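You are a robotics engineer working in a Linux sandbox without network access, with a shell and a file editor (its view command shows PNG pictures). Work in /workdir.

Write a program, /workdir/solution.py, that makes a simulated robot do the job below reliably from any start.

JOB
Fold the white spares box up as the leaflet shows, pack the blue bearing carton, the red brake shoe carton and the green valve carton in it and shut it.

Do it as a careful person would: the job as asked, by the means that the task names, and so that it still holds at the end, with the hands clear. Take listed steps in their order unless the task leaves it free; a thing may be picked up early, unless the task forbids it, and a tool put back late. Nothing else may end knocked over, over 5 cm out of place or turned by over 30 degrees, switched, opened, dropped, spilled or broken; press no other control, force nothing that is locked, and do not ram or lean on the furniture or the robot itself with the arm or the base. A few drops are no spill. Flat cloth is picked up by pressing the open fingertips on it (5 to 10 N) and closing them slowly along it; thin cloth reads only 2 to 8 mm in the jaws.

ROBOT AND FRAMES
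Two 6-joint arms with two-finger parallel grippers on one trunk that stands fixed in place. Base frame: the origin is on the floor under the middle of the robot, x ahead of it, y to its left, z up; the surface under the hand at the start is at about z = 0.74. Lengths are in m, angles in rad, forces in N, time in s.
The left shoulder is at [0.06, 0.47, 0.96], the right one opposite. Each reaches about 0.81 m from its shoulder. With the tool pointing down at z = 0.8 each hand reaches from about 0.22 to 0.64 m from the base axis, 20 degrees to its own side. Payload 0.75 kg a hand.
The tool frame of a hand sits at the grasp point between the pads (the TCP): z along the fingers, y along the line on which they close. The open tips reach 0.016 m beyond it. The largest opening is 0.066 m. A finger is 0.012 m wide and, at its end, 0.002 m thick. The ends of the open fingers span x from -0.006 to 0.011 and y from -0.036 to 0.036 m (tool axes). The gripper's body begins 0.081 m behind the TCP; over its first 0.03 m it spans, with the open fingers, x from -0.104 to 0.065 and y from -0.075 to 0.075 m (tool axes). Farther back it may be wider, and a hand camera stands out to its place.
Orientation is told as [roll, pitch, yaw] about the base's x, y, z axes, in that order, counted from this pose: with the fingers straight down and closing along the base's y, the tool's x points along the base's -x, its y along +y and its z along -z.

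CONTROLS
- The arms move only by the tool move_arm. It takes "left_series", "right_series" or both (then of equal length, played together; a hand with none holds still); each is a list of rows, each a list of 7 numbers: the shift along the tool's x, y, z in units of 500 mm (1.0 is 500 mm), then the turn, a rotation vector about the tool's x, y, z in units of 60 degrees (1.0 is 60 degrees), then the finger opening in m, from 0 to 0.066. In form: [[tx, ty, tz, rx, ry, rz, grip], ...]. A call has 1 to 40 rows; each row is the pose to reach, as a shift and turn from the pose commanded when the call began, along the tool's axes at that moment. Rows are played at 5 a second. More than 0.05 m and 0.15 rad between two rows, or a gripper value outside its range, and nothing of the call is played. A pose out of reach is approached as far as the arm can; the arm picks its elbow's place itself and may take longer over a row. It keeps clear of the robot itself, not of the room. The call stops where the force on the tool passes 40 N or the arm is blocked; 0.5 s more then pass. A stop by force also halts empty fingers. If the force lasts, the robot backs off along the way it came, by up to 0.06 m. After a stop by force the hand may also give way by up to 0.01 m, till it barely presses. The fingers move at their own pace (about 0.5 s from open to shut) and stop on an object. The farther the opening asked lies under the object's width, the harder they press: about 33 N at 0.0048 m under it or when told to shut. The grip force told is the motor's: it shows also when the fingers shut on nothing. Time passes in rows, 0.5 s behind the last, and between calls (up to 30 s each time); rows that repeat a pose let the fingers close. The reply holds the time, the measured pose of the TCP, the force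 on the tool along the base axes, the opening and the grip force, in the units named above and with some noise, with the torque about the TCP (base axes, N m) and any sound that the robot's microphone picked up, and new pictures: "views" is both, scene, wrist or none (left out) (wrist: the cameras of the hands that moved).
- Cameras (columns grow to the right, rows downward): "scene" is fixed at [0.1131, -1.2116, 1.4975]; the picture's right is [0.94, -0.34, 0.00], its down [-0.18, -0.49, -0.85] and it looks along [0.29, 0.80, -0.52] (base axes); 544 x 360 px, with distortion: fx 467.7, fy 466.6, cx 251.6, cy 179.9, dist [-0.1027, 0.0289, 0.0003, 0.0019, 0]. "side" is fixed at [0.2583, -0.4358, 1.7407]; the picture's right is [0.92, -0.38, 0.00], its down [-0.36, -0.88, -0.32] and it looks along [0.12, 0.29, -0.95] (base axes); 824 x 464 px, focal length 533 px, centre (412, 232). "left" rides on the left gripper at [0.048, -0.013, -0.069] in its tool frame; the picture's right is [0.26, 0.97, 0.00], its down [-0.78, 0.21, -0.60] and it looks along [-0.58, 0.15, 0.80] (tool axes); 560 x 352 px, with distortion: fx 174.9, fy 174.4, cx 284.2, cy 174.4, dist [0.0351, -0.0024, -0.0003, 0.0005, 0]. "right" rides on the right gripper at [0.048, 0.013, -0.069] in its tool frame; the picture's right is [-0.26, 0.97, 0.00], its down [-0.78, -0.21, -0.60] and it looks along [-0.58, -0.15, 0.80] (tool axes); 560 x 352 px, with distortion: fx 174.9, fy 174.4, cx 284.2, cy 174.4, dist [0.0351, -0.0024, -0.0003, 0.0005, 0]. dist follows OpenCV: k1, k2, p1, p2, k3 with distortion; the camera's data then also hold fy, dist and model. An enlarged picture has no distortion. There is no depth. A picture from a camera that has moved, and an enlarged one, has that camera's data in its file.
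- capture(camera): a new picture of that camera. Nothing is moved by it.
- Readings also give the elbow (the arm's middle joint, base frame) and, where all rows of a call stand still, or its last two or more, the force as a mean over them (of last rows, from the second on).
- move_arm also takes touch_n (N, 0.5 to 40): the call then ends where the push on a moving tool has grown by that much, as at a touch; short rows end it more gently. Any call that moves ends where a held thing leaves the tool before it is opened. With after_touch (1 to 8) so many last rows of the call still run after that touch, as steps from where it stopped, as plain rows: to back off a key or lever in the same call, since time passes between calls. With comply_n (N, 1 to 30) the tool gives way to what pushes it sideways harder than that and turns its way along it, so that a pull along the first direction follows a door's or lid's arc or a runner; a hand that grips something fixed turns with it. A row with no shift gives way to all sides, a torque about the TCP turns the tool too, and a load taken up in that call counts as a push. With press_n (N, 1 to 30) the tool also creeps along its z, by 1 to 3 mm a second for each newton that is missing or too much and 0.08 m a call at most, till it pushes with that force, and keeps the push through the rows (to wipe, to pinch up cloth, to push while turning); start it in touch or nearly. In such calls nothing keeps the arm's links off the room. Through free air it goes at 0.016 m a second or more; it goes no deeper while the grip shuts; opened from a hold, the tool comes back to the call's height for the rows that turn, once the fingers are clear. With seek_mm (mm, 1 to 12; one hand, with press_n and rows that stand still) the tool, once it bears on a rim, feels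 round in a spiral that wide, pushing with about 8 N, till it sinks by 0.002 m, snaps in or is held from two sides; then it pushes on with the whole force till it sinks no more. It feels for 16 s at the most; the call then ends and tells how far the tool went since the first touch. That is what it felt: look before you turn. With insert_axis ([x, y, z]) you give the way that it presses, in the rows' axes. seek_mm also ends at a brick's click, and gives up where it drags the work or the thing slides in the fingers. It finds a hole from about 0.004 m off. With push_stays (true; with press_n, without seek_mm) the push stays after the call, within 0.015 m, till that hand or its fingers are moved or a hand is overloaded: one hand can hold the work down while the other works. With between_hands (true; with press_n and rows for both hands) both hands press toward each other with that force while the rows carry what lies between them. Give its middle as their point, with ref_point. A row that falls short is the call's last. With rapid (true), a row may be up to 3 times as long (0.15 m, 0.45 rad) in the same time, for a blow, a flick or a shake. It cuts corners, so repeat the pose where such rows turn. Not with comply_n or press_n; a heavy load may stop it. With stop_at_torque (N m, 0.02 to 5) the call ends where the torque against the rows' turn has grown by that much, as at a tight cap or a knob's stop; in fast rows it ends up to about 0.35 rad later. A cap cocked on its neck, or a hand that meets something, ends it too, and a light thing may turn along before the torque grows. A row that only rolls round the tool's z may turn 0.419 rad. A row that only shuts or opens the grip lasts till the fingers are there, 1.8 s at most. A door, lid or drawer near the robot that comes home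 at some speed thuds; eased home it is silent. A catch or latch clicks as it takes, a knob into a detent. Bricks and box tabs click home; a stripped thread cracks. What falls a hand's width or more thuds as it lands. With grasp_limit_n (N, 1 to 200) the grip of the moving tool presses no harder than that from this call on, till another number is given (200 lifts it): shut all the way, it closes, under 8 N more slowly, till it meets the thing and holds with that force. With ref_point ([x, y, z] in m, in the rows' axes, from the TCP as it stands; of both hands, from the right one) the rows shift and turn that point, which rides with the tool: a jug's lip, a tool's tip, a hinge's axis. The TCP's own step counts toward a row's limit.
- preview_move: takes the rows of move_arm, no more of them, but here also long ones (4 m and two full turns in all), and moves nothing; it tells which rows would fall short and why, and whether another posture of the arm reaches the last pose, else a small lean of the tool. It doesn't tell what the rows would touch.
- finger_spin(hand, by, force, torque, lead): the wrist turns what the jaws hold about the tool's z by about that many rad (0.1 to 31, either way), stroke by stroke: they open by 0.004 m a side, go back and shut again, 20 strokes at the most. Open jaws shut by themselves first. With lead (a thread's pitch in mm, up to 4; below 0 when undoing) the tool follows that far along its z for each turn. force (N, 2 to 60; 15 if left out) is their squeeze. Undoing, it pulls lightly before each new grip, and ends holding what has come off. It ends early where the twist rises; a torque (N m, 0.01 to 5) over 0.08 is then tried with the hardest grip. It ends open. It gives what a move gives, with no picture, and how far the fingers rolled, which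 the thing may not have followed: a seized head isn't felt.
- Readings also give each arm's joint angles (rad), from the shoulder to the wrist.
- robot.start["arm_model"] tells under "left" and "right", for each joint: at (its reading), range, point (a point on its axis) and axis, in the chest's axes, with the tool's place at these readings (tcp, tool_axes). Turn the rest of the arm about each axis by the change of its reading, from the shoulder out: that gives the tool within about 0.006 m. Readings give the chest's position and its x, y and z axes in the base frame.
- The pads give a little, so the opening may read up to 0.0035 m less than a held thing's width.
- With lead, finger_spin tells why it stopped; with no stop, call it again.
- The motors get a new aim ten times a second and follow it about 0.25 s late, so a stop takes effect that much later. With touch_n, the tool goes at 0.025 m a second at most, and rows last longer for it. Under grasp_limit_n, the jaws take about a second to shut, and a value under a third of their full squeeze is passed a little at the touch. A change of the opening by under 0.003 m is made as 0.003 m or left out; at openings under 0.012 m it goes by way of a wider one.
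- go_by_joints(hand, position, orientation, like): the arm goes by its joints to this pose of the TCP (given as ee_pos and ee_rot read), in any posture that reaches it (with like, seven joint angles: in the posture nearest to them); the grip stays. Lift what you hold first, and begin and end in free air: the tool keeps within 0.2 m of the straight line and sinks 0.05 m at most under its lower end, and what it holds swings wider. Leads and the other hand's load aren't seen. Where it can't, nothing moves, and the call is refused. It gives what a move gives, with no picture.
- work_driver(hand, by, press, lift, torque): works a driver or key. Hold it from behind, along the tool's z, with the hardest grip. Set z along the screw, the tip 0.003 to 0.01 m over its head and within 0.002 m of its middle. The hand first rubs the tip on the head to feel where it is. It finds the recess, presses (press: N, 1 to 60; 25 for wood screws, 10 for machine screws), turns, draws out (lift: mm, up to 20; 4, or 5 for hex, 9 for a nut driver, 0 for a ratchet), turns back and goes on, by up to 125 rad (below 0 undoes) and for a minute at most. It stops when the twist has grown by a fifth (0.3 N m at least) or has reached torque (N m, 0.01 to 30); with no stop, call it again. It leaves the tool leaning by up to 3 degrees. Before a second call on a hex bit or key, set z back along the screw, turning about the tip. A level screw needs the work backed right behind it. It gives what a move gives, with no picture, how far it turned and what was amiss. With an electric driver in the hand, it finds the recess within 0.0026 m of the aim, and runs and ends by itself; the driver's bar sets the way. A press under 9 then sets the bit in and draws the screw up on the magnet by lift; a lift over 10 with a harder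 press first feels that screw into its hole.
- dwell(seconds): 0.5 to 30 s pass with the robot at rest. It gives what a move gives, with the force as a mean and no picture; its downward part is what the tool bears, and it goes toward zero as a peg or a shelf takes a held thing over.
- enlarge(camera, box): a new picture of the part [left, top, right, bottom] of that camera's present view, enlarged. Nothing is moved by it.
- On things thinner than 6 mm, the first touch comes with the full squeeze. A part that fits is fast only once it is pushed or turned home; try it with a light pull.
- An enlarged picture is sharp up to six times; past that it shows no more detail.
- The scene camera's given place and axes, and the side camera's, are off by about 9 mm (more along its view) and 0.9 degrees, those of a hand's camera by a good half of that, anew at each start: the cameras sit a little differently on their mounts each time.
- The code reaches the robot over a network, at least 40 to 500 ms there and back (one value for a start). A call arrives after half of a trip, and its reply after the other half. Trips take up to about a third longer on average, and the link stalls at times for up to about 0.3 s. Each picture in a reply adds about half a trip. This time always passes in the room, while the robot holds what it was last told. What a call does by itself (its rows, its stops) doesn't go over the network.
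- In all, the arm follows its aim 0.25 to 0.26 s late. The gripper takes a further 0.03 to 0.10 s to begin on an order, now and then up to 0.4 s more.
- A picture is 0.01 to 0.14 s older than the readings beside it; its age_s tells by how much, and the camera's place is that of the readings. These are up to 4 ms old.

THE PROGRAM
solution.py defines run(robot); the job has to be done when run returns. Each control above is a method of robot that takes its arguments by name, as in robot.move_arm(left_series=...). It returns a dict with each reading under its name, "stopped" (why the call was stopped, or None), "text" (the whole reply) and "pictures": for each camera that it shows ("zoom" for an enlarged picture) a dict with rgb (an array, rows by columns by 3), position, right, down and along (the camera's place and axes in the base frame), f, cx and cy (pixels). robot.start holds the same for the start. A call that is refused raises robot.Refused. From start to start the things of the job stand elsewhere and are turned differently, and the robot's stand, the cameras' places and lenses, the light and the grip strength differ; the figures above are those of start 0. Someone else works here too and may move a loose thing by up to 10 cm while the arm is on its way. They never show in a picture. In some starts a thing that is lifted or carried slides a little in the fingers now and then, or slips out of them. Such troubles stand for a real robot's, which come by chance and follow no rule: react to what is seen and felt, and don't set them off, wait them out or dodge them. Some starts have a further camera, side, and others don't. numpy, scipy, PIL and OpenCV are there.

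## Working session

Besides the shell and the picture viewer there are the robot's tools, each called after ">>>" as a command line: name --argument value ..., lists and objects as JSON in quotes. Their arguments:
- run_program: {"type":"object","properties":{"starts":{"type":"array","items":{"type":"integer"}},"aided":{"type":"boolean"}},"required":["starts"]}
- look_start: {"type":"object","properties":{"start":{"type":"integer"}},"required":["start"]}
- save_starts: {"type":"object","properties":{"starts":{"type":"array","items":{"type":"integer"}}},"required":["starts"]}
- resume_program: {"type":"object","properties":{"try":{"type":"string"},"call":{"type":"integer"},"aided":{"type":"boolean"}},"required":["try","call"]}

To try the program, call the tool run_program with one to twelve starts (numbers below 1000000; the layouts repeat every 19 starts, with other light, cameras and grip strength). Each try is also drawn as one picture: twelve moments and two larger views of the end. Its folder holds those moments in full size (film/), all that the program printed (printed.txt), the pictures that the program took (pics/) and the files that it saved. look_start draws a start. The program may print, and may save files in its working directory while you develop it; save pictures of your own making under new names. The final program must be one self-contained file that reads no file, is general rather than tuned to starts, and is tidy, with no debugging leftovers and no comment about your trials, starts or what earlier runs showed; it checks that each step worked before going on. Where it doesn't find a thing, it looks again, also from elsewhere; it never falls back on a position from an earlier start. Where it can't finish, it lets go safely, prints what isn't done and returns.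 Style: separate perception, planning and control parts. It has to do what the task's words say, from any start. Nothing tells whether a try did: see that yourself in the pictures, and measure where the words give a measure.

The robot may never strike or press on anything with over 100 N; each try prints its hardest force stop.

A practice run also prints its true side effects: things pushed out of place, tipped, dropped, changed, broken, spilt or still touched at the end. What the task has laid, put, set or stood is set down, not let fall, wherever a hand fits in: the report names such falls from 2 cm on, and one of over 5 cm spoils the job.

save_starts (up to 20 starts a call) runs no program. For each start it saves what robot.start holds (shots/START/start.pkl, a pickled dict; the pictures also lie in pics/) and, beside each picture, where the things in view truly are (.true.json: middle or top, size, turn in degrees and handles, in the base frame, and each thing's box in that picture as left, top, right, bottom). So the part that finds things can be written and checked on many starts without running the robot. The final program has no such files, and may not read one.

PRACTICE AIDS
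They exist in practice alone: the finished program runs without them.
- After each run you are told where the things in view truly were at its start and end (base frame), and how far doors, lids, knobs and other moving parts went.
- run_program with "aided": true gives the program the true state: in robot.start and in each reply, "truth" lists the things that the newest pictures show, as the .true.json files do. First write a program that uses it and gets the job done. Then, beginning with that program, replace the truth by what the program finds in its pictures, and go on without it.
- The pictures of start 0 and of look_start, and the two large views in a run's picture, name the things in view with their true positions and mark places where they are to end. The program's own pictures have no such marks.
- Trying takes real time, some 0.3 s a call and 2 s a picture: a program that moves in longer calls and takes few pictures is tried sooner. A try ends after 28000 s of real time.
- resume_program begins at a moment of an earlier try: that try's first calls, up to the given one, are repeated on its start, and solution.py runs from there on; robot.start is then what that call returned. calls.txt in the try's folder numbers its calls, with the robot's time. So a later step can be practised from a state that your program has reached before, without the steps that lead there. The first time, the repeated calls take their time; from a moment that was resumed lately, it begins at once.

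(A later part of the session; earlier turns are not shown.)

```bash
cd /workdir && cat src/f_skills.py
```

```text
# ======================================================================================
# Skills
# ======================================================================================

SETTING_TIME = 4.0
CLEAR = 0.10


class Crease:
    """Moves of one hand in the plane across a crease. Points in it are (outward, up) from the crease."""

    def __init__(self, box, name, aside=0.0, hand="right"):
        self.box, self.rig, self.arm = box, box.rig, box.rig.arms[hand]
        self.name, self.aside, self.length = name, aside, PANELS[name].length

    @property
    def frame(self):
        return self.box.pose @ PANELS[self.name].frame(self.aside)

    @property
    def angle(self):
        return self.box.angles[self.name]

    def way(self, inner, tilt, span, grip=None, push=(0, 0)):
        """Waypoint with the inner fingertip at this point and the outer one `span` from it."""
        closing, frame = np.array([np.cos(tilt), 0, np.sin(tilt)]), self.frame
        middle, axes = apply(frame, np.array([inner[0], 0, inner[1]]) + closing * span / 2), frame[:3, :3]
        tip = pose(middle, self.arm.grasp_axes(axes @ cross(EY, closing), axes @ closing))
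        return Way(tip, span if grip is None else grip, axes @ [push[0], 0, push[1]])

    def go(self, ways, **options):
        self.rig.move(**{self.arm.name: ways}, **options)

    def arrive(self, ways):
        """Come over the work through free air and see that the box is still there."""
        self.rig.travel(**{self.arm.name: ways})
        self.box.confirm(self.arm.name)


class Folder(Crease):
    """Raises a panel that lies flat on the table.

    One fingertip pins the card just inside the crease while the other bites the panel's edge, and the hand
    tips over. Once the edge stays high enough the panel is taken between the pads and bent past upright.
    """

    PIN_N = (22, 14)
    BITE_N = 12
    # Tilts that put one fingertip on the card and the other on the table, tried in turn.
    LEVELS = (-3.1 * DEG, -2.3 * DEG, -3.9 * DEG)
    TIPPED = 44 * DEG
    STEEPEST = 56 * DEG
    RAISED = 19 * DEG
    TAKEN = 80 * DEG
    ROOT = 15 * MM
    AWAY = (-0.01, 0.04)

    def __init__(self, box, name, aside=0.0, level=LEVELS[1]):
        super().__init__(box, name, aside)
        self.level = level
        self.inset = min(8 * MM, (OPEN - self.length) / 2)
        self.wide = self.length + 2 * self.inset

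    def clasp(self, angle, grip, root):
        """Waypoint with the pads on both faces of the panel, which stands at this angle."""
        return self.way(root * ray(angle), angle - 90 * DEG, 0, grip)

    def hover(self, height):
        return self.way((-self.inset, height), self.level, self.wide)

    def work(self, hold=SETTING_TIME):
        if self.angle < self.RAISED:
            self.arrive([self.hover(CLEAR), self.hover(0.05)])
            self.bite()
        else:
            self.bend(self.take(), hold)

    def bite(self, least=0.0, hold=0.0):
        def pin(tilt):
            return np.array([0, CARD / 2 + 2 * MM * np.sin(tilt)]) - self.inset * ray(tilt if self.inset < 0 else 0)

        def push(tilt):
            return 0, -np.interp(tilt, (0, self.TIPPED), self.PIN_N)

        span = self.inset + self.length * np.cos(self.angle)
        self.go([self.hover(0.02), self.hover(3 * MM), self.way(pin(0), self.level, self.wide, None, push(0))], step=0.008)
        self.go([self.way(pin(0), self.level, span, max(least, span - 10 * MM), push(0))] * 3, grasp_limit_n=self.BITE_N)
        tipped, span = min(self.TIPPED, self.STEEPEST - self.angle), self.arm.opening
        self.go([self.way(pin(tilt), tilt, span - max(self.inset, 0) * (1 - np.cos(tilt)), max(least, span - 12 * MM), push(tilt))
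                 for tilt in np.linspace(0, tipped, 8)])
        if hold:
            self.rig.wait(hold)
        span = self.arm.opening
        self.go([self.way(pin(tipped) + [0, 3 * MM], tipped, span, span + 4 * MM)] +
                [self.way(pin(tipped) + [0, 5 * MM], tipped, wider) for wider in np.linspace(span, OPEN, 4)[1:]] +
                [self.way(pin(tipped) + self.AWAY, tipped, OPEN), self.hover(CLEAR)], grasp_limit_n=200)

    def take(self):
        """Close the jaws so that the edge stays put on the outer pad while the inner fingertip levers the panel up.

        Gives how far from the crease the fingertips end.
        """
        taken = max(self.angle, self.TAKEN)
        depth = min(self.length * np.sin(self.angle) - MM, self.length - self.ROOT)
        along, closing = ray(taken), ray(taken - 90 * DEG)

        def way(span, grip, above=0.0):
            edge = self.length * ray(taken - np.arctan2(span, depth))
            return self.way(edge + (above - depth) * along - span * closing, taken - 90 * DEG, span, grip)

        span = depth * np.tan(taken - self.angle)
        wide = max(span + 14 * MM, 0.03)
        self.arrive([way(span, OPEN, CLEAR), way(span, OPEN, depth + 0.03)])
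        self.go([way(span, wide, above) for above in (depth + 5 * MM, depth + 5 * MM, 0)], step=0.01)
        spans = np.linspace(span, 0, max(2, 1 + int(span / (4 * MM))))
        self.go([way(span, span + CARD)] + [way(less, less) for less in spans[1:]] + [way(0, 0)])
        self.go([way(0, 0)] * 2, grasp_limit_n=199)
        if self.arm.squeeze < 15:
            self.go([way(0, self.arm.opening + 3 * MM), way(0, 0), way(0, 0)])
        return self.length - depth

    def bend(self, root, hold):
        """Bend the panel as far as the gripper's body lets it, wait for the crease to set, and ease it back."""
        def sweep(first, last):
            return [self.clasp(angle, 0, root) for angle in np.linspace(first, last, int(abs(last - first) / (6 * DEG)) + 2)]

        furthest = np.pi - np.arctan2(0.082, root + 0.097)
        self.go(sweep(max(self.angle, self.TAKEN), furthest))
        self.rig.wait(hold)
        rest = rest_angle(furthest)
        self.go(sweep(furthest, rest) + [self.clasp(rest, 0.04, root)] * 2 + [self.clasp(rest, 0.04, CLEAR)])

    def carry(self, goal):
        """Take the box by this standing wall and slide it to the goal."""
        up = min(self.angle, 87 * DEG)
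        self.arrive([self.clasp(up, OPEN, root) for root in (CLEAR, 0.08)])
        self.go([self.clasp(up, grip, self.ROOT) for grip in (0.04, 0, 0)], step=0.015)
        self.box.shape = Shape(goal, self.box.angles)
        self.go([self.clasp(up, grip, self.ROOT) for grip in (0, 0, 0, 0.04, 0.04)] + [self.clasp(up, 0.04, CLEAR)],
                step=0.02)


class Roller(Folder):
    """Raises the front wall, at whose rim the inner wall already stands up."""

    PIN_N = (17, 17)
    STEEPEST = 90 * DEG
    AWAY = (-0.045, 0.06)

    def __init__(self, box):
        super().__init__(box, "front")
        self.length += PANELS["top"].length + CARD / 2
        self.wide = OPEN

    def work(self, hold=SETTING_TIME):
        rim = self.length * np.cos(self.angle) + PANELS["inner"].length * max(np.cos(slope("inner", self.box.angles)), 0)
        self.inset = min(4 * MM, OPEN - rim)
        self.arrive([self.way((rim + 8 * MM - OPEN, height), self.level, OPEN) for height in (0.12, CLEAR)])
        self.go([self.way((rim + 8 * MM - OPEN, 0.03), self.level, OPEN)])
        self.bite(43 * MM, hold)


class Locker(Crease):
    """Stands the front wall up and rolls the inner wall over the ears, straddling both like a clothes peg."""

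    # Height of the outer fingertip (mm), tilt (degrees), span (mm), inward and downward push (N).
    PEG = np.array([(46, -30, 66, 4.7, 0), (46, -30, 50, 4, 0), (44, -3, 43, 2, 4), (26, -2, 33, 1.5, 10),
                    (19, -1, 20, 1.5, 9), (18, 0, 9.6, 1.5, 4)])
    TILT = -30 * DEG
    SQUEEZE_N = 12
    SEAT_N = 33
    # Downward push (N) of the left hand, whose inner pad drags the inner wall along, and of the right one on the rim.
    PUSHES = ((6, 16), (12, 24), (16, 28), (21, 30), (26, 31), (31, 33), (34, 37), (34, 41))

    def __init__(self, box):
        super().__init__(box, "front", 0.04, "left")
        self.stiffness = np.clip(1 - box.angles["top"] / (40 * DEG), 0, 1)

    def peg(self, height, tilt, span, inward=0.0, downward=0.0):
        inner = np.array([CARD / 2, height * MM]) - span * MM * ray(tilt * DEG)
        return self.way(inner, tilt * DEG, span * MM, push=(-inward, -downward * self.stiffness))

    def clamp(self, downward):
        return Way(self.peg(*self.PEG[-1]).tip, 0, -EZ * downward)

    def shove(self, angle, slack=0.0):
        """Waypoint with the outer fingertip just under the rim and the other beyond the inner wall."""
        outer = 0.046 * ray(angle) + (CARD / 2 + slack) * ray(angle - 90 * DEG)
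        return self.way(outer - OPEN * ray(self.TILT), self.TILT, OPEN, push=7 * (angle - self.angle) * ray(angle + 90 * DEG))

    def work(self):
        def pin(height, push=0.0):
            return Way(self.box.pose @ pose([0.04, -0.115, height], tool_axes([0, 0.35, -1], -EX)), 0.06, -EZ * push)

        def press(y, height, push=0.0):
            return Way(self.box.pose @ pose([-0.075, y, height], tool_axes([0.28, 0, -1], -EX)), 0, -EZ * push)

        rig, clicks = self.rig, self.rig.clicks
        rig.travel(right=[pin(CLEAR), pin(0.03)])
        rig.move(right=[pin(CARD), pin(CARD, 22)], step=0.008)
        self.arrive([self.way((0.01, height), self.TILT, OPEN) for height in (0.15, 0.12)])
        self.go([self.shove(self.angle, 0.01)], step=0.015)
        self.go([self.shove(angle) for angle in np.linspace(self.angle, 90 * DEG, 7)])
        for first, last in zip(self.PEG, self.PEG[1:]):
            self.go([self.peg(*shape) for shape in np.linspace(first, last, 6)[1:]], step=0.008)
        self.go([self.clamp(2)] * 3)
        rig.wait(2)
        rig.travel(right=[pin(CARD), pin(CLEAR), press(-0.08, 0.09), press(0.079, 0.08), press(0.079, 0.075)])
        self.go([self.clamp(2)] * 2, grasp_limit_n=self.SQUEEZE_N)
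        rim = (inverse(self.box.pose) @ self.arm.tip)[1, 3] + 2 * MM
        rig.move(right=[press(rim, 0.07), press(rim, 0.06)], step=0.008)
        with contextlib.suppress(Trouble):
            for left, right in self.PUSHES:
                rig.move([self.clamp(left)] * 2, [press(rim, RIM, right)] * 2)
                if rig.clicks >= clicks + 2:
                    break
        self.go([self.clamp(0)] + [Way(self.clamp(0).tip, 0.02)] * 2)
        _, y, height = apply(inverse(self.box.pose), rig.arms["right"].tip[:3, 3])
        with contextlib.suppress(Trouble):
            if height > RIM - 8 * MM:
                rig.move(right=[press(rim, RIM, self.SEAT_N)] * 6)
        rig.move(right=[press(y, 0.06), press(y, 0.075), press(-0.1, CLEAR)])
        self.go([self.peg(*shape[:3]) for shape in self.PEG[-2::-1]] + [self.way((-0.03, 0.13), self.TILT, OPEN)],
                step=0.008, grasp_limit_n=200)


def fold_ear(box, name):
    """While the left hand pins the blank, take an ear between the pads from above and turn it about its crease."""
    rig, ear = box.rig, PANELS[name]
    side, first, lean = PANELS[ear.parent], round(box.angles[name] / DEG), box.angles[ear.parent]

    def way(angle, grip, height=30 * MM, lean=87 * DEG):
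        tip = side.crease + side.outward * height + ear.outward * (abs(ear.crease[1]) + 46 * MM)
        axes = tool_axes(-side.outward, -EZ * ear.outward[1])
        return Way(box.pose @ folded(name, {ear.parent: lean, name: angle * DEG}) @ pose(tip, axes), grip)

    def pin(height, push=0.0):
        x, swing = (0.062, -20 * DEG) if name.startswith("near") else (-0.03, 0.0)
        return stand(rig.arms["left"], apply(box.pose, [x, 0.168, height]), 36 * DEG, push, 0.055, swing)

    rig.travel(left=[pin(CLEAR), pin(0.03)], right=[way(80, OPEN, 0.12), way(first, OPEN, CLEAR), way(first, OPEN, 0.08)])
    box.confirm("right")
    rig.move([pin(CARD), pin(0, 15)], [way(first, 0.04, 0.06, lean)], step=0.008)
    rig.move(right=[way(first, grip, lean=lean) for grip in (0.04, 0, 0)] +
             [way(angle, 0) for angle in [*range(first, 154, 7), 154]], step=0.015)
    rig.wait(SETTING_TIME)
    rig.move(right=[way(angle, 0) for angle in range(154, 89, -8)] + [way(90, grip) for grip in (0, 0.03, 0.03)] +
             [way(90, 0.03, CLEAR)])
    rig.move([pin(0), pin(0.03), pin(CLEAR)])


def stand(arm, point, lean, push=0.0, grip=0.0, swing=0.0):
    """Waypoint for fingertips that press down on a point and lean toward the arm's shoulder, or `swing` beside it."""
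    outward = rot(EZ * swing) @ arm.outward(point)
    axes = arm.grasp_axes(outward * np.sin(lean) - EZ * np.cos(lean), cross(EZ, outward))
    return Way(pose(point + EZ * 4.5 * MM * np.sin(lean), axes), grip, -EZ * push)


def drag(rig, strokes, force, grip=0.0):
    """Slide a thing over the table under the fingertips. Each hand's stroke is (from, to, lean)."""
    paths = [{}, {}, {}]
    for hand, (first, last, lean) in strokes.items():
        arm, pull = rig.arms[hand], 0.3 * force * (last - first) / max(np.linalg.norm(last - first), 5 * MM)
        start, end = (stand(arm, point - 2.5 * MM * EZ, lean, force, grip) for point in (first, last))
        paths[0][hand] = [stand(arm, first, lean, 0, grip), start]
        paths[1][hand] = [Way(way.tip, grip, way.push + pull) for way in (start, end)]
        paths[2][hand] = [stand(arm, last + height * EZ, lean, 0, grip) for height in (0, 0.03, 0.08)]
    for path, step in zip(paths, (0.008, 0.02, 0.04)):
        rig.move(**path, step=step)


def slide_blank(box, goal):
    """Drag the flat blank to the goal, with both hands if both reach it."""
    rig, spots = box.rig, {"right": ((0, -0.110, CARD), 10 * DEG), "left": ((0, 0.166, CARD), 35 * DEG)}
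    if not rig.arms["left"].reaches(stand(rig.arms["left"], apply(box.pose, spots["left"][0]), 35 * DEG).tip):
        spots = {"right": ((0, -0.06, CARD), 20 * DEG)}
    rig.travel(**{hand: [stand(rig.arms[hand], apply(box.pose, spot) + height * EZ, lean) for height in (0.12, 0.04)]
                  for hand, (spot, lean) in spots.items()})
    box.confirm("right")
    drag(rig, {hand: (apply(box.pose, spot), apply(goal, spot), lean) for hand, (spot, lean) in spots.items()}, 6)
    box.shape = Shape(goal, box.angles)


def move_box(box, goal):
    """Bring the box to the goal, by a side wall if one stands."""
    walls = [Folder(box, name, -0.01) for name in ("far side", "near side") if box.angles[name] > 70 * DEG]
    for wall in walls:
        tip = wall.clasp(wall.angle, 0, CLEAR).tip
        if wall.arm.reaches(tip) and wall.arm.reaches(goal @ inverse(box.pose) @ tip):
            return wall.carry(goal)
    return slide_blank(box, goal)


class Closer(Crease):
    """Swings the back wall and the lid over with the right hand, while the left holds the rim or tucks the flap."""

    SLANT = -65 * DEG

    def __init__(self, box):
        super().__init__(box, "back")
        self.helper = Crease(box, "front", 0.0, "left")

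    def on_rim(self, away=0.0, push=(0, 0)):
        """Waypoint with one left fingertip on top of the front rim and the other against the front wall."""
        return self.helper.way((-4.5 * MM + away / 2, RIM - CARD / 2 + away), -40 * DEG, 8 * MM, push=push)

    def hold_rim(self):
        self.helper.arrive([self.on_rim(0.07), self.on_rim(0.03)])
        self.helper.go([self.on_rim(4 * MM), self.on_rim(), self.on_rim(0, (-1, -16))], step=0.008)

    def raise_lid(self):
        """Take the lid by a wing, stand it upright until the back crease has set, and ease it back."""
        def way(angle, grip, away=0.0):
            along = np.array([0, np.sin(36 * DEG), -np.cos(36 * DEG)])
            tip = pose([PANELS["near wing"].crease[0], -0.187, 0.012] - along * away, tool_axes(along, -EX))
            return Way(self.box.pose @ folded("lid", {"back": angle * DEG}) @ tip, grip)

        first, self.helper.aside = round(self.angle / DEG), 0.03
        self.hold_rim()
        self.arrive([way(first, OPEN, 0.13), way(first, OPEN, 0.07)])
        self.go([way(first, 0.03)], step=0.01)
        self.box.expect(back=40)
        self.go([way(first, 0)] * 3 + [way(angle, 0) for angle in [*range(first, 90, 5), 90]])
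        self.rig.wait(2 * SETTING_TIME)
        self.go([way(angle, 0) for angle in range(90, 44, -5)] + [way(45, 0.03)] * 3 + [way(45, 0.03, 0.13)])
        self.helper.go([self.on_rim(), self.on_rim(0.06)])

    def astride(self, lid, push):
        """Waypoint with one fingertip on the upright back wall and the other on the lid, at this angle in degrees."""
        lid, tilt = lid * DEG, (lid / 18 - 50) * DEG
        spot = np.array([0, self.length]) + 0.045 * ray(90 * DEG + lid) + CARD / 2 * ray(lid)
        span = (CARD / 2 - spot[0]) / np.cos(tilt) + min(9 * MM, 0.02 * lid)
        return self.way(spot, tilt, min(span, OPEN), push=-push * ray(lid))

    def on_flap(self, lid, flap, push=0.0, away=0.0):
        """Waypoint with the left fingertips on the flap, at these angles in degrees."""
        hinge = np.array([-2 * PANELS["front"].crease[1], self.length]) + PANELS["lid"].length * ray((90 - lid) * DEG)
        spot = hinge + 0.02 * ray((90 - lid - flap) * DEG) + (CARD / 2 + away) * ray((180 - lid - flap) * DEG)
        return self.helper.way(spot, -50 * DEG, 0, push=(-push, 0))

    def press_lid(self):
        def on_lid(height, push=0.0):
            return self.way((-0.05, height), 0.0, 0, push=(0, -push))

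        self.rig.travel(right=[on_lid(0.14), on_lid(0.09)])
        self.go([on_lid(0.065), on_lid(0.052), on_lid(0.05, 14)], step=0.008)
        self.rig.wait(SETTING_TIME)
        self.go([on_lid(0.05), on_lid(0.08)], step=0.005)

    def tuck_in(self):
        """Swing the lid over, and guide its flap in behind the front wall."""
        rig = self.rig
        self.hold_rim()
        rig.travel(right=[self.way((0.21, 0.22), -30 * DEG, 0), self.way((0.21, 0.1), self.SLANT, 0)])
        first = min(round(self.box.angles["lid"] / (10 * DEG)) * 10, 50)
        if first <= 10:
            ways = [self.way(point, self.SLANT, 0) for point in ((0.19, 0.07), (0.08, 0.07), (0.04, 0.09))]
        else:
            wall = np.array([CARD / 2, 0.043])
            ways = [self.way((0.1, wall[1]), self.SLANT, 0)] + [self.way(wall - span * ray(self.SLANT), self.SLANT, span, push=(-2, 0))
                                                                for span in np.linspace(0, 0.05, 6)]
        self.go(ways + [self.astride(first, 1)], step=0.012)
        self.box.expect(back=45, lid=max(first, 24))
        self.go([self.astride(lid, 3) for lid in range(first, 51, 5)])
        self.helper.go([self.on_rim(), self.helper.way((0.03, 0.065), -50 * DEG, 0), self.on_flap(67, 84, away=0.035)], step=0.015)
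        self.go([self.astride(lid, 5) for lid in range(52, 69, 4)])
        self.helper.go([self.on_flap(67, 84, away=0.01), self.on_flap(67, 84), self.on_flap(67, 104, 5)], step=0.005)
        lids = (70, 73, 76, 78, 80)
        rig.move([self.on_flap(lid, 104, 5) for lid in lids], [self.astride(lid + 1, 6) for lid in lids])
        self.helper.go([self.on_flap(80, 98), self.on_flap(78, 80, away=0.04)], step=0.015)
        self.box.expect(back=89, lid=92)
        self.go([self.astride(lid, 8) for lid in (83, 86, 90)] + [self.astride(90, 14)])
        rig.wait(2 * SETTING_TIME)
        self.go([self.astride(90, 0), self.way((-0.02, 0.09), -45 * DEG, OPEN), self.way((0.02, 0.24), -20 * DEG, OPEN)])


class Packer:
    """Handles the cartons with the left hand."""

    SQUEEZE_N = 14
    BITE = 0.012

    def __init__(self, box):
        self.box, self.rig, self.arm, self.finder = box, box.rig, box.rig.arms["left"], Finder(box.rig)
        self.set_down = set()

    def berthed(self, colour, carton):
        return colour in self.set_down and at_berth(colour, carton, self.box.pose)

    def fetch(self, colour, beside):
        """Pack a carton or, where the hand cannot take it, slide it to a better spot.

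        One that does not lie squarely on the table may be among those that have been seen beside the box.
        """
        carton = self.finder.find(colour)
        if carton is None:
            if colour not in beside:
                raise Trouble(f"the {colour} carton is not to be found")
            self.pack(colour, beside[colour], fallen=True)
        elif crowds(carton.spot, self.box.pose, -0.012) or not in_reach(carton.spot, self.arm):
            self.shift(colour, carton, self.box.pose)
        else:
            self.pack(colour, carton)

    def sight(self, colour, carton):
        """The carton as it lies now, seen from close by."""
        seen = self.finder.glimpse(colour, carton.spot, 0.06)
        spots = [seen.spot] if seen else patches(self.rig.view("left"), colour)
        if not any(np.linalg.norm((spot - carton.spot)[:2]) < 0.012 for spot in spots):
            raise Trouble(f"the {colour} carton has moved")
        return seen or carton

    def shift(self, colour, carton, place):
        """Slide a carton to where the hand can take it once the box is at this place."""
        goal = handy_spot(self.finder.room(carton), carton, self.arm, place)
        top, move = carton.size[2] * EZ, goal - carton.spot
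        lean = least_lean(self.arm, lambda lean: stand(self.arm, carton.spot + CLEAR * EZ, lean).tip)
        self.rig.travel(left=[stand(self.arm, carton.spot + top + height * EZ, lean, 0, OPEN) for height in (0.11, 0.07)])
        spot = self.sight(colour, carton).spot + top
        drag(self.rig, {"left": (spot, spot + move, lean)}, 6, 0.015)

    def pack(self, colour, carton, fallen=False):
        """Take a carton, which may have fallen into the box or against it, and set it down at its berth."""
        def over(height, grip, slant):
            ahead = carton.pose[:3, 0] * np.sign(carton.pose[:3, 0] @ self.arm.outward(carton.spot))
            axes = self.arm.grasp_axes(ahead * np.sin(slant) - EZ * np.cos(slant), carton.pose[:3, 1])
            return Way(pose(carton.spot + (height + CARD * fallen) * EZ, axes), grip)

        def inside(height, lean):
            axes = self.box.pose[:3, :3]
            along = axes @ [0, -np.sin(lean), -np.cos(lean)]
            return pose(apply(self.box.pose, [*BERTHS[colour], CARD + height]), self.arm.grasp_axes(along, axes[:, 0]))

        rig, width, low = self.rig, carton.size[1], carton.size[2] - self.BITE
        slant = least_lean(self.arm, lambda slant: over(CLEAR, 0, slant).tip) if fallen else 0.0
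        lean = least_lean(self.arm, lambda lean: inside(CLEAR, lean))
        self.set_down.discard(colour)
        rig.move(right=[PARKED["right"]])
        rig.travel(left=[over(height, OPEN, slant) for height in (0.13, CLEAR)])
        if not fallen:
            carton = self.sight(colour, carton)
        rig.move([over(low + 0.03, width + 0.016, slant)])
        rig.move([over(low, width + 0.016, slant)], step=0.008)
        rig.move([over(low, 0, slant)] * 3, grasp_limit_n=self.SQUEEZE_N)
        if abs(self.arm.opening - width) > 6 * MM:
            raise Trouble(f"the {colour} carton is not in the jaws")
        lifted, arrival = over(low + 0.04, 0, slant).tip, inside(low + 0.075, lean)
        gap = pose_gap(arrival, lifted) * [1, 1, 0, 1, 1, 1]
        before = nudged(lifted, gap * max(0, 1 - 0.23 / np.linalg.norm(gap[:2])))
        rig.move([Way(tip, 0) for tip in (lifted, before, pose(0.04 * EZ) @ before, arrival)], step=0.03, carrying=True)
        rig.move([Way(inside(low + 0.015, lean), 0)], step=0.01, carrying=True)
        rig.move([Way(inside(low, lean), 0, -2 * EZ)] * 2, step=0.005, grasp_limit_n=4)
        rig.move([Way(inside(height, lean), width + 6 * MM) for height in (low, low, low + 0.02, 0.11)], step=0.02,
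                 grasp_limit_n=200)
        self.set_down.add(colour)
```

```bash
cd /workdir && cat src/g_job.py
```

```text
# ======================================================================================
# The job
# ======================================================================================


class Job:
    """The steps of the leaflet, each repeated until the pictures show that it has worked."""

    def __init__(self, rig):
        self.rig, self.box, self.place = rig, None, SIDE_PLACE

    def degrees(self, name):
        return self.box.angles[name] / DEG

    def attempt(self, action):
        try:
            action()
        except Trouble as trouble:
            print(f"Starting this step afresh: {trouble}")
            self.rig.let_go()
            return False
        return True

    def keep_in_place(self, slack):
        for _ in range(6):
            gap = pose_gap(self.place, self.box.pose)
            if max(np.linalg.norm(gap[:3]), 0.15 * abs(gap[5])) < slack:
                return
            self.attempt(lambda: move_box(self.box, self.place))
            self.box.survey()
            slack += 2 * MM

    def repeat(self, action, done, results, tries, slack=0.018):
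        """Do the action until it is done. `results` holds the sets of crease angles that it may end with."""
        for _ in range(tries):
            if not done():
                self.keep_in_place(slack)
                self.attempt(action)
                self.box.survey(results)
        if not done():
            raise Trouble("the card does not stay as it should: " + ", ".join(results[0]))

    def stand_up(self, name, aside, hold, least):
        ears = [ear for ear, panel in PANELS.items() if panel.parent == name]
        results = [result for splay in ((0, -5, -10) if ears else (0,))
                   for result in outcomes({name: range(0, 99, 2)} | dict.fromkeys(ears, [splay]))]
        levels = itertools.cycle(Folder.LEVELS)
        self.repeat(lambda: Folder(self.box, name, aside, next(levels)).work(hold),
                    lambda: self.degrees(name) > least, results, 16)

    def find_box(self):
        self.box = Box(self.rig, calibrate(self.rig))

    def raise_sides(self):
        self.keep_in_place(8 * MM)
        for name in ("near side", "far side"):
            self.stand_up(name, -0.03, 15, 82)

    def turn_ears_in(self):
        self.place = EAR_PLACE
        for name in ("far front ear", "far back ear", "near back ear", "near front ear"):
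            self.repeat(lambda: fold_ear(self.box, name), lambda: self.degrees(name) > 82,
                        outcomes({name: range(-12, 105, 2)}), 5, 0.012)

    def raise_front(self):
        self.stand_up("inner", 0.0, SETTING_TIME, 68)
        self.repeat(lambda: Roller(self.box).work(), lambda: self.degrees("front") > 43, outcomes({"front": range(70)}), 7)

    def make_room(self):
        packer = Packer(self.box)
        for colour in CARTONS:
            for _ in range(3):
                carton = packer.finder.find(colour)
                if carton is None or not crowds(carton.spot, PACKING_PLACE):
                    break
                self.attempt(lambda: packer.shift(colour, carton, PACKING_PLACE))
        self.place = PACKING_PLACE

    def lock_front(self):
        sprung = outcomes({"front": range(30, 72), "top": (0, 16, 32), "inner": [80]})
        locked = outcomes({"front": [90], "top": [86], "inner": [94]})
        self.repeat(lambda: Locker(self.box).work(), lambda: self.degrees("front") > 83, locked + sprung, 5, 5 * MM)

    def raise_lid(self):
        self.place = LID_PLACE
        for name, aside in (("near wing", 0.0), ("far wing", 0.0), ("flap", -0.02)):
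            self.stand_up(name, aside, 8, 80)
        self.place = PACKING_PLACE
        self.repeat(lambda: Closer(self.box).raise_lid(), lambda: self.degrees("back") > 27, outcomes({"back": range(60)}), 4, 8 * MM)

    def pack(self):
        packer, stowed, retaken = Packer(self.box), set(), []
        for turn in range(24):
            self.keep_in_place(0.012)
            inside, beside = packer.finder.look_into(self.box.pose)
            stowed = (stowed | set(inside)) - set(beside)
            strays = [colour for colour in inside if not packer.berthed(colour, inside[colour]) and retaken.count(colour) < 3]
            missing = [colour for colour in CARTONS if colour not in stowed]
            if strays:
                retaken.append(strays[-1])
                stowed.remove(strays[-1])
                self.attempt(lambda: packer.pack(strays[-1], inside[strays[-1]], fallen=True))
            elif not missing:
                return
            elif self.attempt(lambda: packer.fetch(missing[turn // 4 % len(missing)], beside)) and not beside:
                continue
            self.box.survey()
        raise Trouble("a carton does not get into the box")

    def shut(self):
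        def lid_down():
            return slope("lid", self.box.angles) > 165 * DEG and self.degrees("back") > 80

        def press():
            self.repeat(lambda: Closer(self.box).tuck_in(), lid_down, results, 3)
            Closer(self.box).press_lid()

        results = outcomes({"back": range(29, 90, 3), "lid": range(2, 97, 2)})
        self.box.survey(outcomes({"back": range(15, 60)}))
        self.repeat(lambda: Closer(self.box).tuck_in(), lid_down, results, 4)
        self.attempt(Closer(self.box).press_lid)
        self.box.survey(results)
        self.repeat(press, lambda: slope("lid", self.box.angles) > 177 * DEG, results, 2)


def run(robot):
    job = Job(Rig(robot))
    steps = [("finding the box", job.find_box), ("raising the side walls", job.raise_sides),
             ("turning the ears in", job.turn_ears_in), ("raising the front wall", job.raise_front),
             ("making room for the box", job.make_room), ("locking the front wall", job.lock_front),
             ("folding the lid up", job.raise_lid), ("packing the cartons", job.pack), ("shutting the box", job.shut)]
    for number, (_, step) in enumerate(steps):
        try:
            step()
        except Trouble as trouble:
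            job.rig.let_go()
            print(f"Stopped, as {trouble}. Not done: {', '.join(name for name, _ in steps[number:])}.")
            return
    print("The box is folded, packed and shut.")
```

```bash
cd /workdir && cat src/d_control.py src/e_a_plan.py src/e_survey.py
```

```text
# ======================================================================================
# Control
# ======================================================================================

DOWN = np.diag([-1.0, 1.0, -1.0])


def read_pose(reply, hand):
    roll, pitch, yaw = reply[hand + "_ee_rot"]
    return pose(reply[hand + "_ee_pos"], rot(EZ * yaw) @ rot(EY * pitch) @ rot(EX * roll) @ DOWN)


class Arm:
    """One arm: what it reads, what it was told, and how far its soft joints trail."""

    SAG = np.array([0, -0.0007, 0, 0, -0.008, 0])
    FRICTION = np.array([0.002, 0.007, 0.009, 0.004, 0.004, 0.003])
    LOAD_FRICTION = np.array([0, 0.0008, 0, 0, 0, 0])
    STIFFNESS = np.array([50.0, 280.0, 240.0, 80.0, 45.0, 12.0])

    def __init__(self, name, start, picture):
        self.name = name
        chest = pose(start["chest position"], np.array(start["chest axes"]).T)
        camera = pose(picture["position"], orthonormal(np.array([picture[axis] for axis in ("right", "down", "along")]).T))
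        self.chain = Chain(start["arm_model"][name], chest, inverse(read_pose(start, name)) @ camera)
        self.white = None
        self.read(start)
        self.grip = float(np.clip(self.opening, 0, OPEN))
        self.restart()

    def read(self, reply):
        self.reading = read_pose(reply, self.name)
        self.opening = reply[self.name + "_opening"]
        self.force = np.array(reply[self.name + "_wrist_force"])
        self.squeeze = reply[self.name + "_grasp_force"]
        q = np.array(reply[self.name + "_joint angles"])[Chain.JOINTS]
        tool, points, axes = self.chain.links(q)
        jacobian = cross(axes, tool[:3, 3] - points).T
        self.q = q + jacobian.T @ np.linalg.solve(jacobian @ jacobian.T + 0.01 * np.eye(3), (self.reading - tool)[:3, 3])

    def restart(self):
        """The robot takes the measured pose as the commanded one."""
        self.aim = self.reading
        self.wanted_q = self.q
        self.sense = np.zeros(6)
        self.push = np.zeros(3)
        self.trims = 0

    def trim(self):
        """In free air: average the misses since the last restart into the commanded pose. Gives the change."""
        self.trims += 1
        change = pose_gap(self.reading, self.chain.links(self.wanted_q)[0]) / self.trims
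        self.aim = nudged(self.aim, change)
        self.wanted_q = self.wanted_q + (self.q - self.wanted_q) / self.trims
        return np.linalg.norm(change[:3]) + 0.1 * np.linalg.norm(change[3:])

    @property
    def tip(self):
        return self.chain.tip_pose(self.q)

    @property
    def wanted(self):
        return self.chain.tip_pose(self.wanted_q)

    def row(self, q, grip, push, origin):
        """The row that brings the joints to q and the tip to push, led by as much as they will trail."""
        self.sense = np.clip(self.sense + (q - self.wanted_q) / 0.002, -1, 1)
        load = self.chain.load(q)
        lead = self.SAG * load + self.sense * (self.FRICTION + self.LOAD_FRICTION * abs(load))
        tool, points, axes = self.chain.links(q)
        lead += cross(axes, apply(tool, Chain.TIP) - points) @ push / self.STIFFNESS
        gap = pose_gap(self.chain.links(q + lead)[0], self.aim)
        self.aim = nudged(self.aim, gap / max(1, np.linalg.norm(gap[:3]) / 0.049, np.linalg.norm(gap[3:]) / 0.148))
        self.wanted_q, self.grip, self.push = q, grip, push
        step = inverse(origin) @ self.aim
        return [*map(float, step[:3, 3] / 0.5), *map(float, rotvec(step[:3, :3]) / (60 * DEG)), float(grip)]

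    def grasp_axes(self, along, closing):
        """Tool orientation for these fingers, of the two possible the one that leaves the wrist least rolled."""
        axes = tool_axes(along, closing)
        outward = unit([1.0, -np.sign(self.chain.points[0, 1]), 0.0])
        return axes if axes[:, 0] @ (outward + EZ) < 0 else tool_axes(along, -closing)

    def outward(self, point):
        """The level direction from the shoulder to a point."""
        return unit((point - self.chain.points[0]) * [1, 1, 0])

    def reaches(self, tip):
        """Whether the tip gets there with the elbow and the wrist still bent."""
        q, miss = self.chain.solve(tip, self.chain.rest)
        return miss < MM and q[2] > 0.65 and q[4] > 0.2 and bool(np.all(abs(q[:, None] - self.chain.limits) > 0.03))


class Way:
    """A waypoint: true pose of the tip frame, finger opening, and the force that the tip is to exert."""

    def __init__(self, tip, grip, push=(0.0, 0.0, 0.0)):
        self.tip, self.grip, self.push = tip, float(np.clip(grip, 0, OPEN)), np.array(push, float)


class Rig:
    """The robot: turns waypoints into rows and keeps the readings."""

    def __init__(self, robot):
        self.robot = robot
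        self.clicks = 0
        self.arms = {hand: Arm(hand, robot.start, robot.start["pictures"][hand]) for hand in HANDS}

    def call(self, control, **arguments):
        try:
            reply = getattr(self.robot, control)(**arguments)
        except self.robot.Refused as refusal:
            raise Trouble(f"the robot refuses: {refusal}") from refusal
        self.clicks += str(reply.get("heard", "")).count("click")
        if "left_ee_pos" in reply:
            for arm in self.arms.values():
                arm.read(reply)
        return reply

    def plan(self, hand, ways, step, turn):
        """Joint readings, opening and push for each row along straight lines through the waypoints."""
        arm = self.arms[hand]
        tip, q, push, rows = arm.wanted, arm.wanted_q, arm.push, []
        for way in ways:
            gap = pose_gap(way.tip, tip)
            lengths = np.linalg.norm([gap[:3], gap[3:], way.push - push], axis=1) / [step, turn, 4.0]
            count = max(1, int(np.ceil(lengths.max())))
            for part in np.arange(1, count + 1) / count:
                q, miss = arm.chain.solve(nudged(tip, gap * part), q)
                if miss > 3 * MM:
                    raise Trouble(f"the {hand} hand cannot reach {way.tip[:3, 3].round(3)}")
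                rows.append((q, way.grip, push + (way.push - push) * part))
            tip, push = way.tip, way.push
        return rows

    def move(self, left=None, right=None, step=0.04, turn=0.13, carrying=False, **options):
        """Move through the waypoints. Card that slackens in the jaws stops a call, too; then the move is taken up again."""
        plans = {hand: self.plan(hand, ways, step, turn) for hand, ways in zip(HANDS, (left, right)) if ways}
        first, count, pauses = 0, max(map(len, plans.values())), 0
        while first < count:
            for hand, rows in plans.items():
                arm, origin = self.arms[hand], self.arms[hand].aim
                options[hand + "_series"] = [arm.row(*rows[min(i, len(rows) - 1)], origin)
                                             for i in range(first, min(count, first + 40))]
            reply = self.call("move_arm", **options)
            stop = reply["stopped"]
            short = [hand for hand in plans if any(key.startswith(hand + " hand out of reach") for key in reply)]
            for hand in HANDS if stop else short:
                arm = self.arms[hand]
                plans.setdefault(hand, [(arm.wanted_q, arm.grip, arm.push)])
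                arm.restart()
            slack = re.search(r"row (\d+).*held thing left", stop or "")
            if short or (stop and (carrying or not slack or pauses > 5)):
                raise Trouble(stop or f"the {short[0]} hand falls short")
            first = min(first + int(slack[1]), count - 1) if stop else first + 40
            pauses += bool(stop)

    def travel(self, **ways):
        """Move through free air, and make good what the hands miss their last waypoints by."""
        for _ in range(3):
            self.move(**ways)
            if max([self.arms[hand].trim() for hand in ways]) < 5 * MM:
                return
            ways = {hand: path[-1:] for hand, path in ways.items()}

    def let_go(self):
        """Ease the jaws open and draw both hands back and up, as far as that goes. One may have to wait for the other."""
        for hand in ("right", "left", "right"):
            arm = self.arms[hand]
            for shift in (0 * EZ, 0.02 * EZ - 0.05 * arm.tip[:3, 2], 0.06 * EZ - 0.03 * arm.outward(arm.tip[:3, 3])):
                with contextlib.suppress(Trouble):
                    if arm.tip[2, 3] < TABLE + 0.16:
                        self.move(**{hand: [Way(pose(shift) @ arm.tip, arm.opening + 0.012)] * 2}, step=0.015,
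                                  grasp_limit_n=200)
        for arm in self.arms.values():
            if arm.tip[2, 3] > TABLE + 0.07:
                arm.trim()

    def wait(self, seconds):
        self.call("dwell", seconds=seconds)

    def view(self, hand, part=None):
        """A new picture of a hand's camera, or of a part of it, enlarged."""
        reply = self.call("capture", camera=hand) if part is None else self.call("enlarge", camera=hand, box=part)
        picture, arm = reply["pictures"][hand if part is None else "zoom"], self.arms[hand]
        if arm.white is None:
            arm.white = white_of(picture)
        return View(picture, arm.white, arm.chain, arm.q)


# ======================================================================================
# Planning
# ======================================================================================
# The box is worked at four places that suit the arms' reach: there the right hand gets at the side walls, at the ears
# and the front wall, and at the lid's wings and flap; at the last the left hand gets at the front wall and the inside.

SIDE_PLACE = pose([0.41, -0.235, TABLE])
EAR_PLACE = pose([0.388, -0.248, TABLE])
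LID_PLACE = pose([0.43, -0.115, TABLE], rot(EZ * -6 * DEG))
PACKING_PLACE = pose([0.378, -0.085, TABLE], rot(EZ * 11 * DEG))
BERTHS = {"green": (-0.022, -0.042), "blue": (-0.032, 0.026), "red": (0.034, 0.014)}


def outcomes(degrees):
    """All sets of crease angles that can be put together from these choices for each crease."""
    return [dict(zip(degrees, np.multiply(each, DEG))) for each in itertools.product(*degrees.values())]


def least_lean(arm, tip_at):
    """The smallest lean at which the arm reaches a pose, which is given as a function of the lean."""
    for lean in np.arange(0, 50, 3) * DEG:
        if arm.reaches(tip_at(lean)):
            return lean
    raise Trouble(f"the {arm.name} hand does not reach that far")


def in_reach(spots, arm, margin=0.0):
    """Whether the arm gets to these spots with its fingers straight down."""
    return np.linalg.norm((spots - arm.chain.points[0])[..., :2], axis=-1) < 0.58 - margin


def crowds(spots, place, margin=0.0):
    """Whether a carton at these spots is too near to a box at this place for the hand to take it."""
    local = apply(inverse(place), spots)
    return (abs(local[..., 0]) < 0.165 + margin) & (local[..., 1] < 0.145 + margin)


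def at_berth(colour, carton, place):
    """Whether a carton lies where it belongs in a box at this place."""
    local = inverse(place) @ carton.pose
    return np.linalg.norm(local[:2, 3] - BERTHS[colour]) < 0.014 and abs(local[0, 0]) < 0.4


def handy_spot(room, carton, arm, place):
    """The spot to slide a carton to: in reach, clear of the box and of all else, by a short and open way."""
    good = in_reach(GRID, arm, 0.025) & ~crowds(GRID, place, 0.025) & (room > 0.04)
    spots = GRID[good]
    if not len(spots):
        raise Trouble("the table has no room for a carton")
    shares = np.linspace(0.3, 1, 12)[:, None, None]
    columns, rows = np.moveaxis(np.round(cells(carton.spot + shares * (spots - carton.spot))).astype(int), -1, 0)
    cost = (np.linalg.norm(spots - carton.spot, axis=1) + 10 * np.maximum(0.04 - room[rows, columns].min(0), 0) +
            2 * np.maximum(0.06 - room[good], 0))
    return spots[cost.argmin()]


# ======================================================================================
# Looking around
# ======================================================================================

FLAT = {name: 0.0 for name in PANELS}


def aloft(point, lean=0.0, sideways=0.0, roll=0.0, arm=None):
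    """Waypoint with open fingers that point down, leaning away from the arm's shoulder and across that way."""
    outward = EX if arm is None else arm.outward(point)
    return Way(pose(point, rot(cross(outward, EZ) * lean + outward * sideways) @ rot(EZ * roll) @ DOWN), OPEN)


PARKED = {"left": aloft([0.30, 0.30, TABLE + 0.27]), "right": aloft([0.32, -0.42, TABLE + 0.27])}


def sight_blank(rig, hand, shape, count):
    """Look at the flat blank from many postures of one arm."""
    arm, dice = rig.arms[hand], np.random.default_rng(count)
    low, high = {"left": ((0.28, -0.10, 0.09), (0.48, 0.10, 0.20)), "right": ((0.29, -0.42, 0.07), (0.52, 0.0, 0.20))}[hand]
    middle = -np.sign(arm.chain.points[0, 1]) * 45 * DEG
    probe, sightings = rig.view(hand), []
    for roll in middle + np.linspace(-80, 80, count) * DEG:
        choices = []
        for _ in range(60):
            way = aloft(dice.uniform(low, high) + TABLE * EZ, *dice.uniform((-25, -30), (35, 30)) * DEG, roll, arm)
            if arm.reaches(way.tip):
                probe.pose = way.tip @ pose(-Chain.TIP) @ arm.chain.mount
                choices.append((len(Edges(shape, probe, EVERY_PANEL).point), way))
                if choices[-1][0] > 130:
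                    break
        rig.move(**{hand: [max(choices, key=lambda choice: choice[0])[1]] * 2})
        view = rig.view(hand)
        camera = locate_camera(shape, view) or locate_camera(search_table(shape, [view]), view)
        if camera:
            sightings.append((hand, view, *camera))
    return sightings


def calibrate(rig):
    """Find the blank and learn from it how far the hands truly lie from their readings."""
    chains = {hand: arm.chain for hand, arm in rig.arms.items()}
    shape = Shape(pose([0.42, -0.1, TABLE]), FLAT)
    for count in (12, 13, 14):
        sightings = []
        for hand, y in (("right", -0.15), ("left", 0.04)):
            above = aloft([0.31, y, TABLE + 0.29])
            rig.move(**{**{other: [PARKED[other]] for other in HANDS}, hand: [above]})
            if hand == "right":
                shape = search_table(shape, [rig.view(hand)])
            sightings += sight_blank(rig, hand, shape, count)
            rig.move(**{hand: [above, PARKED[hand]]})
        views = {hand: [view for name, view, *_ in sightings if name == hand] for hand in HANDS}
        if min(map(len, views.values())) < 7:
            continue
        place, misfits = fit_arms(chains, sightings, shape.pose)
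        if np.percentile(misfits, 85) < 5:
            for hand in HANDS:
                fit_tip(chains[hand], views[hand])
            return Shape(place, FLAT)
    raise Trouble("the flat box is not to be found")


class Box:
    """What is known of the box, and the looks that keep it up to date."""

    LOOKOUTS = (((-0.085, -0.05), 0, 10), ((0.0, -0.13), 90, 8), ((-0.11, 0.02), 45, 5), ((0.02, -0.03), 0, 5),
                ((-0.02, -0.22), 60, 5))

    def __init__(self, rig, shape):
        self.rig, self.shape, self.seen = rig, shape, shape

    @property
    def pose(self):
        return self.shape.pose

    @property
    def angles(self):
        return self.shape.angles

    def expect(self, **degrees):
        self.shape = self.shape.bent({name: angle * DEG for name, angle in degrees.items()})

    def survey(self, outcomes=({},)):
        """Look at the box from above: from two places, and from more until it and the worked panels show well."""
        views, found, middle = [], False, np.clip(self.pose[:3, 3], (0.37, -0.25, TABLE), (0.43, -0.08, TABLE))
        height = 0.06 + max(0.09, *(self.shape.bent(angles).height() for angles in outcomes[::-3]))
        for offset, roll, lean in self.LOOKOUTS:
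            axes = rot(EZ * roll * DEG) @ rot(-EY * lean * DEG) @ DOWN
            self.rig.move([PARKED["left"]], [Way(pose(middle + [*offset, height], axes), OPEN)] * 2)
            views.append(self.rig.view("right"))
            if len(views) < 2:
                continue
            if not any(self.adopt(guess, views, outcomes) for guess in self.guesses(views)):
                height = max(height, 0.22)
                continue
            found = True
            if not outcomes[0] or fits(self.shape, views, 0.65, 28, carried_by(outcomes[0])):
                break
        if not found:
            raise Trouble("the box is not to be made out")

    def guesses(self, views):
        shapes = self.shape, self.shape.bent(self.seen.angles)
        yield from shapes
        yield from (search_table(shape, views) for shape in shapes)

    def adopt(self, guess, views, outcomes):
        shape = track(guess, views, outcomes)
        if fits(shape, views):
            self.shape = self.seen = shape
        return self.shape is shape

    def confirm(self, hand):
        """Make sure, from where a hand is, that the box has stayed put."""
        views = [self.rig.view(hand)]
        shape = refine(self.shape, views, (5, 3, 2), [0.7 * MM, 0.7 * MM, 0.3 * DEG], {}, CAMERA_PLAY)[0]
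        if not fits(shape, views, 0.4, 0):
            raise Trouble("the box has moved")
        self.shape = shape


class Finder:
    """Finds cartons: on the table with the left hand's camera, in the box with the right one's."""

    LOOKOUTS = (aloft([0.35, 0.16, TABLE + 0.24]), aloft([0.50, 0.20, TABLE + 0.20], roll=-15 * DEG),
                aloft([0.37, 0.03, TABLE + 0.17], roll=-75 * DEG), aloft([0.28, 0.06, TABLE + 0.18]),
                aloft([0.42, 0.34, TABLE + 0.22]))

    def __init__(self, rig):
        self.rig = rig

    def glimpse(self, colour, near, radius):
        """The carton, if it shows within this radius of a point from where the hand is."""
        view = self.rig.view("left")
        spots = sorted(patches(view, colour), key=lambda spot: np.linalg.norm(spot - near))
        for spot in [spot for spot in spots if np.linalg.norm(spot - near) < radius][:3]:
            pixels = view.project(spot + 0.065 * np.array([EX, EY, -EX, -EY]))
            part = np.clip([pixels.min(0), pixels.max(0)], 0, view.white.shape[::-1])
            carton = fit_carton(self.rig.view("left", part.ravel().tolist()), colour, spot)
            if carton:
                return carton
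        return None

    def find(self, colour):
        for lookout in self.LOOKOUTS:
            self.rig.move([lookout] * 2, [PARKED["right"]])
            carton = self.glimpse(colour, np.array([0.46, 0.08, TABLE]), 0.42)
            if carton:
                return carton
        return None

    def look_into(self, place):
        """What lies in the box and beside it, as the right hand's camera shows it between the fingers."""
        self.rig.move([PARKED["left"]])
        self.rig.move(right=[Way(place @ pose([-0.02, 0.015, 0.23], rot(EX * 8 * DEG) @ DOWN), OPEN)] * 2)
        return contents(self.rig.view("right"), place)

    def room(self, carton):
        views = []
        for lookout in self.LOOKOUTS[:2]:
            self.rig.move([lookout] * 2)
            views.append(self.rig.view("left"))
        return room_around(views, carton)
```

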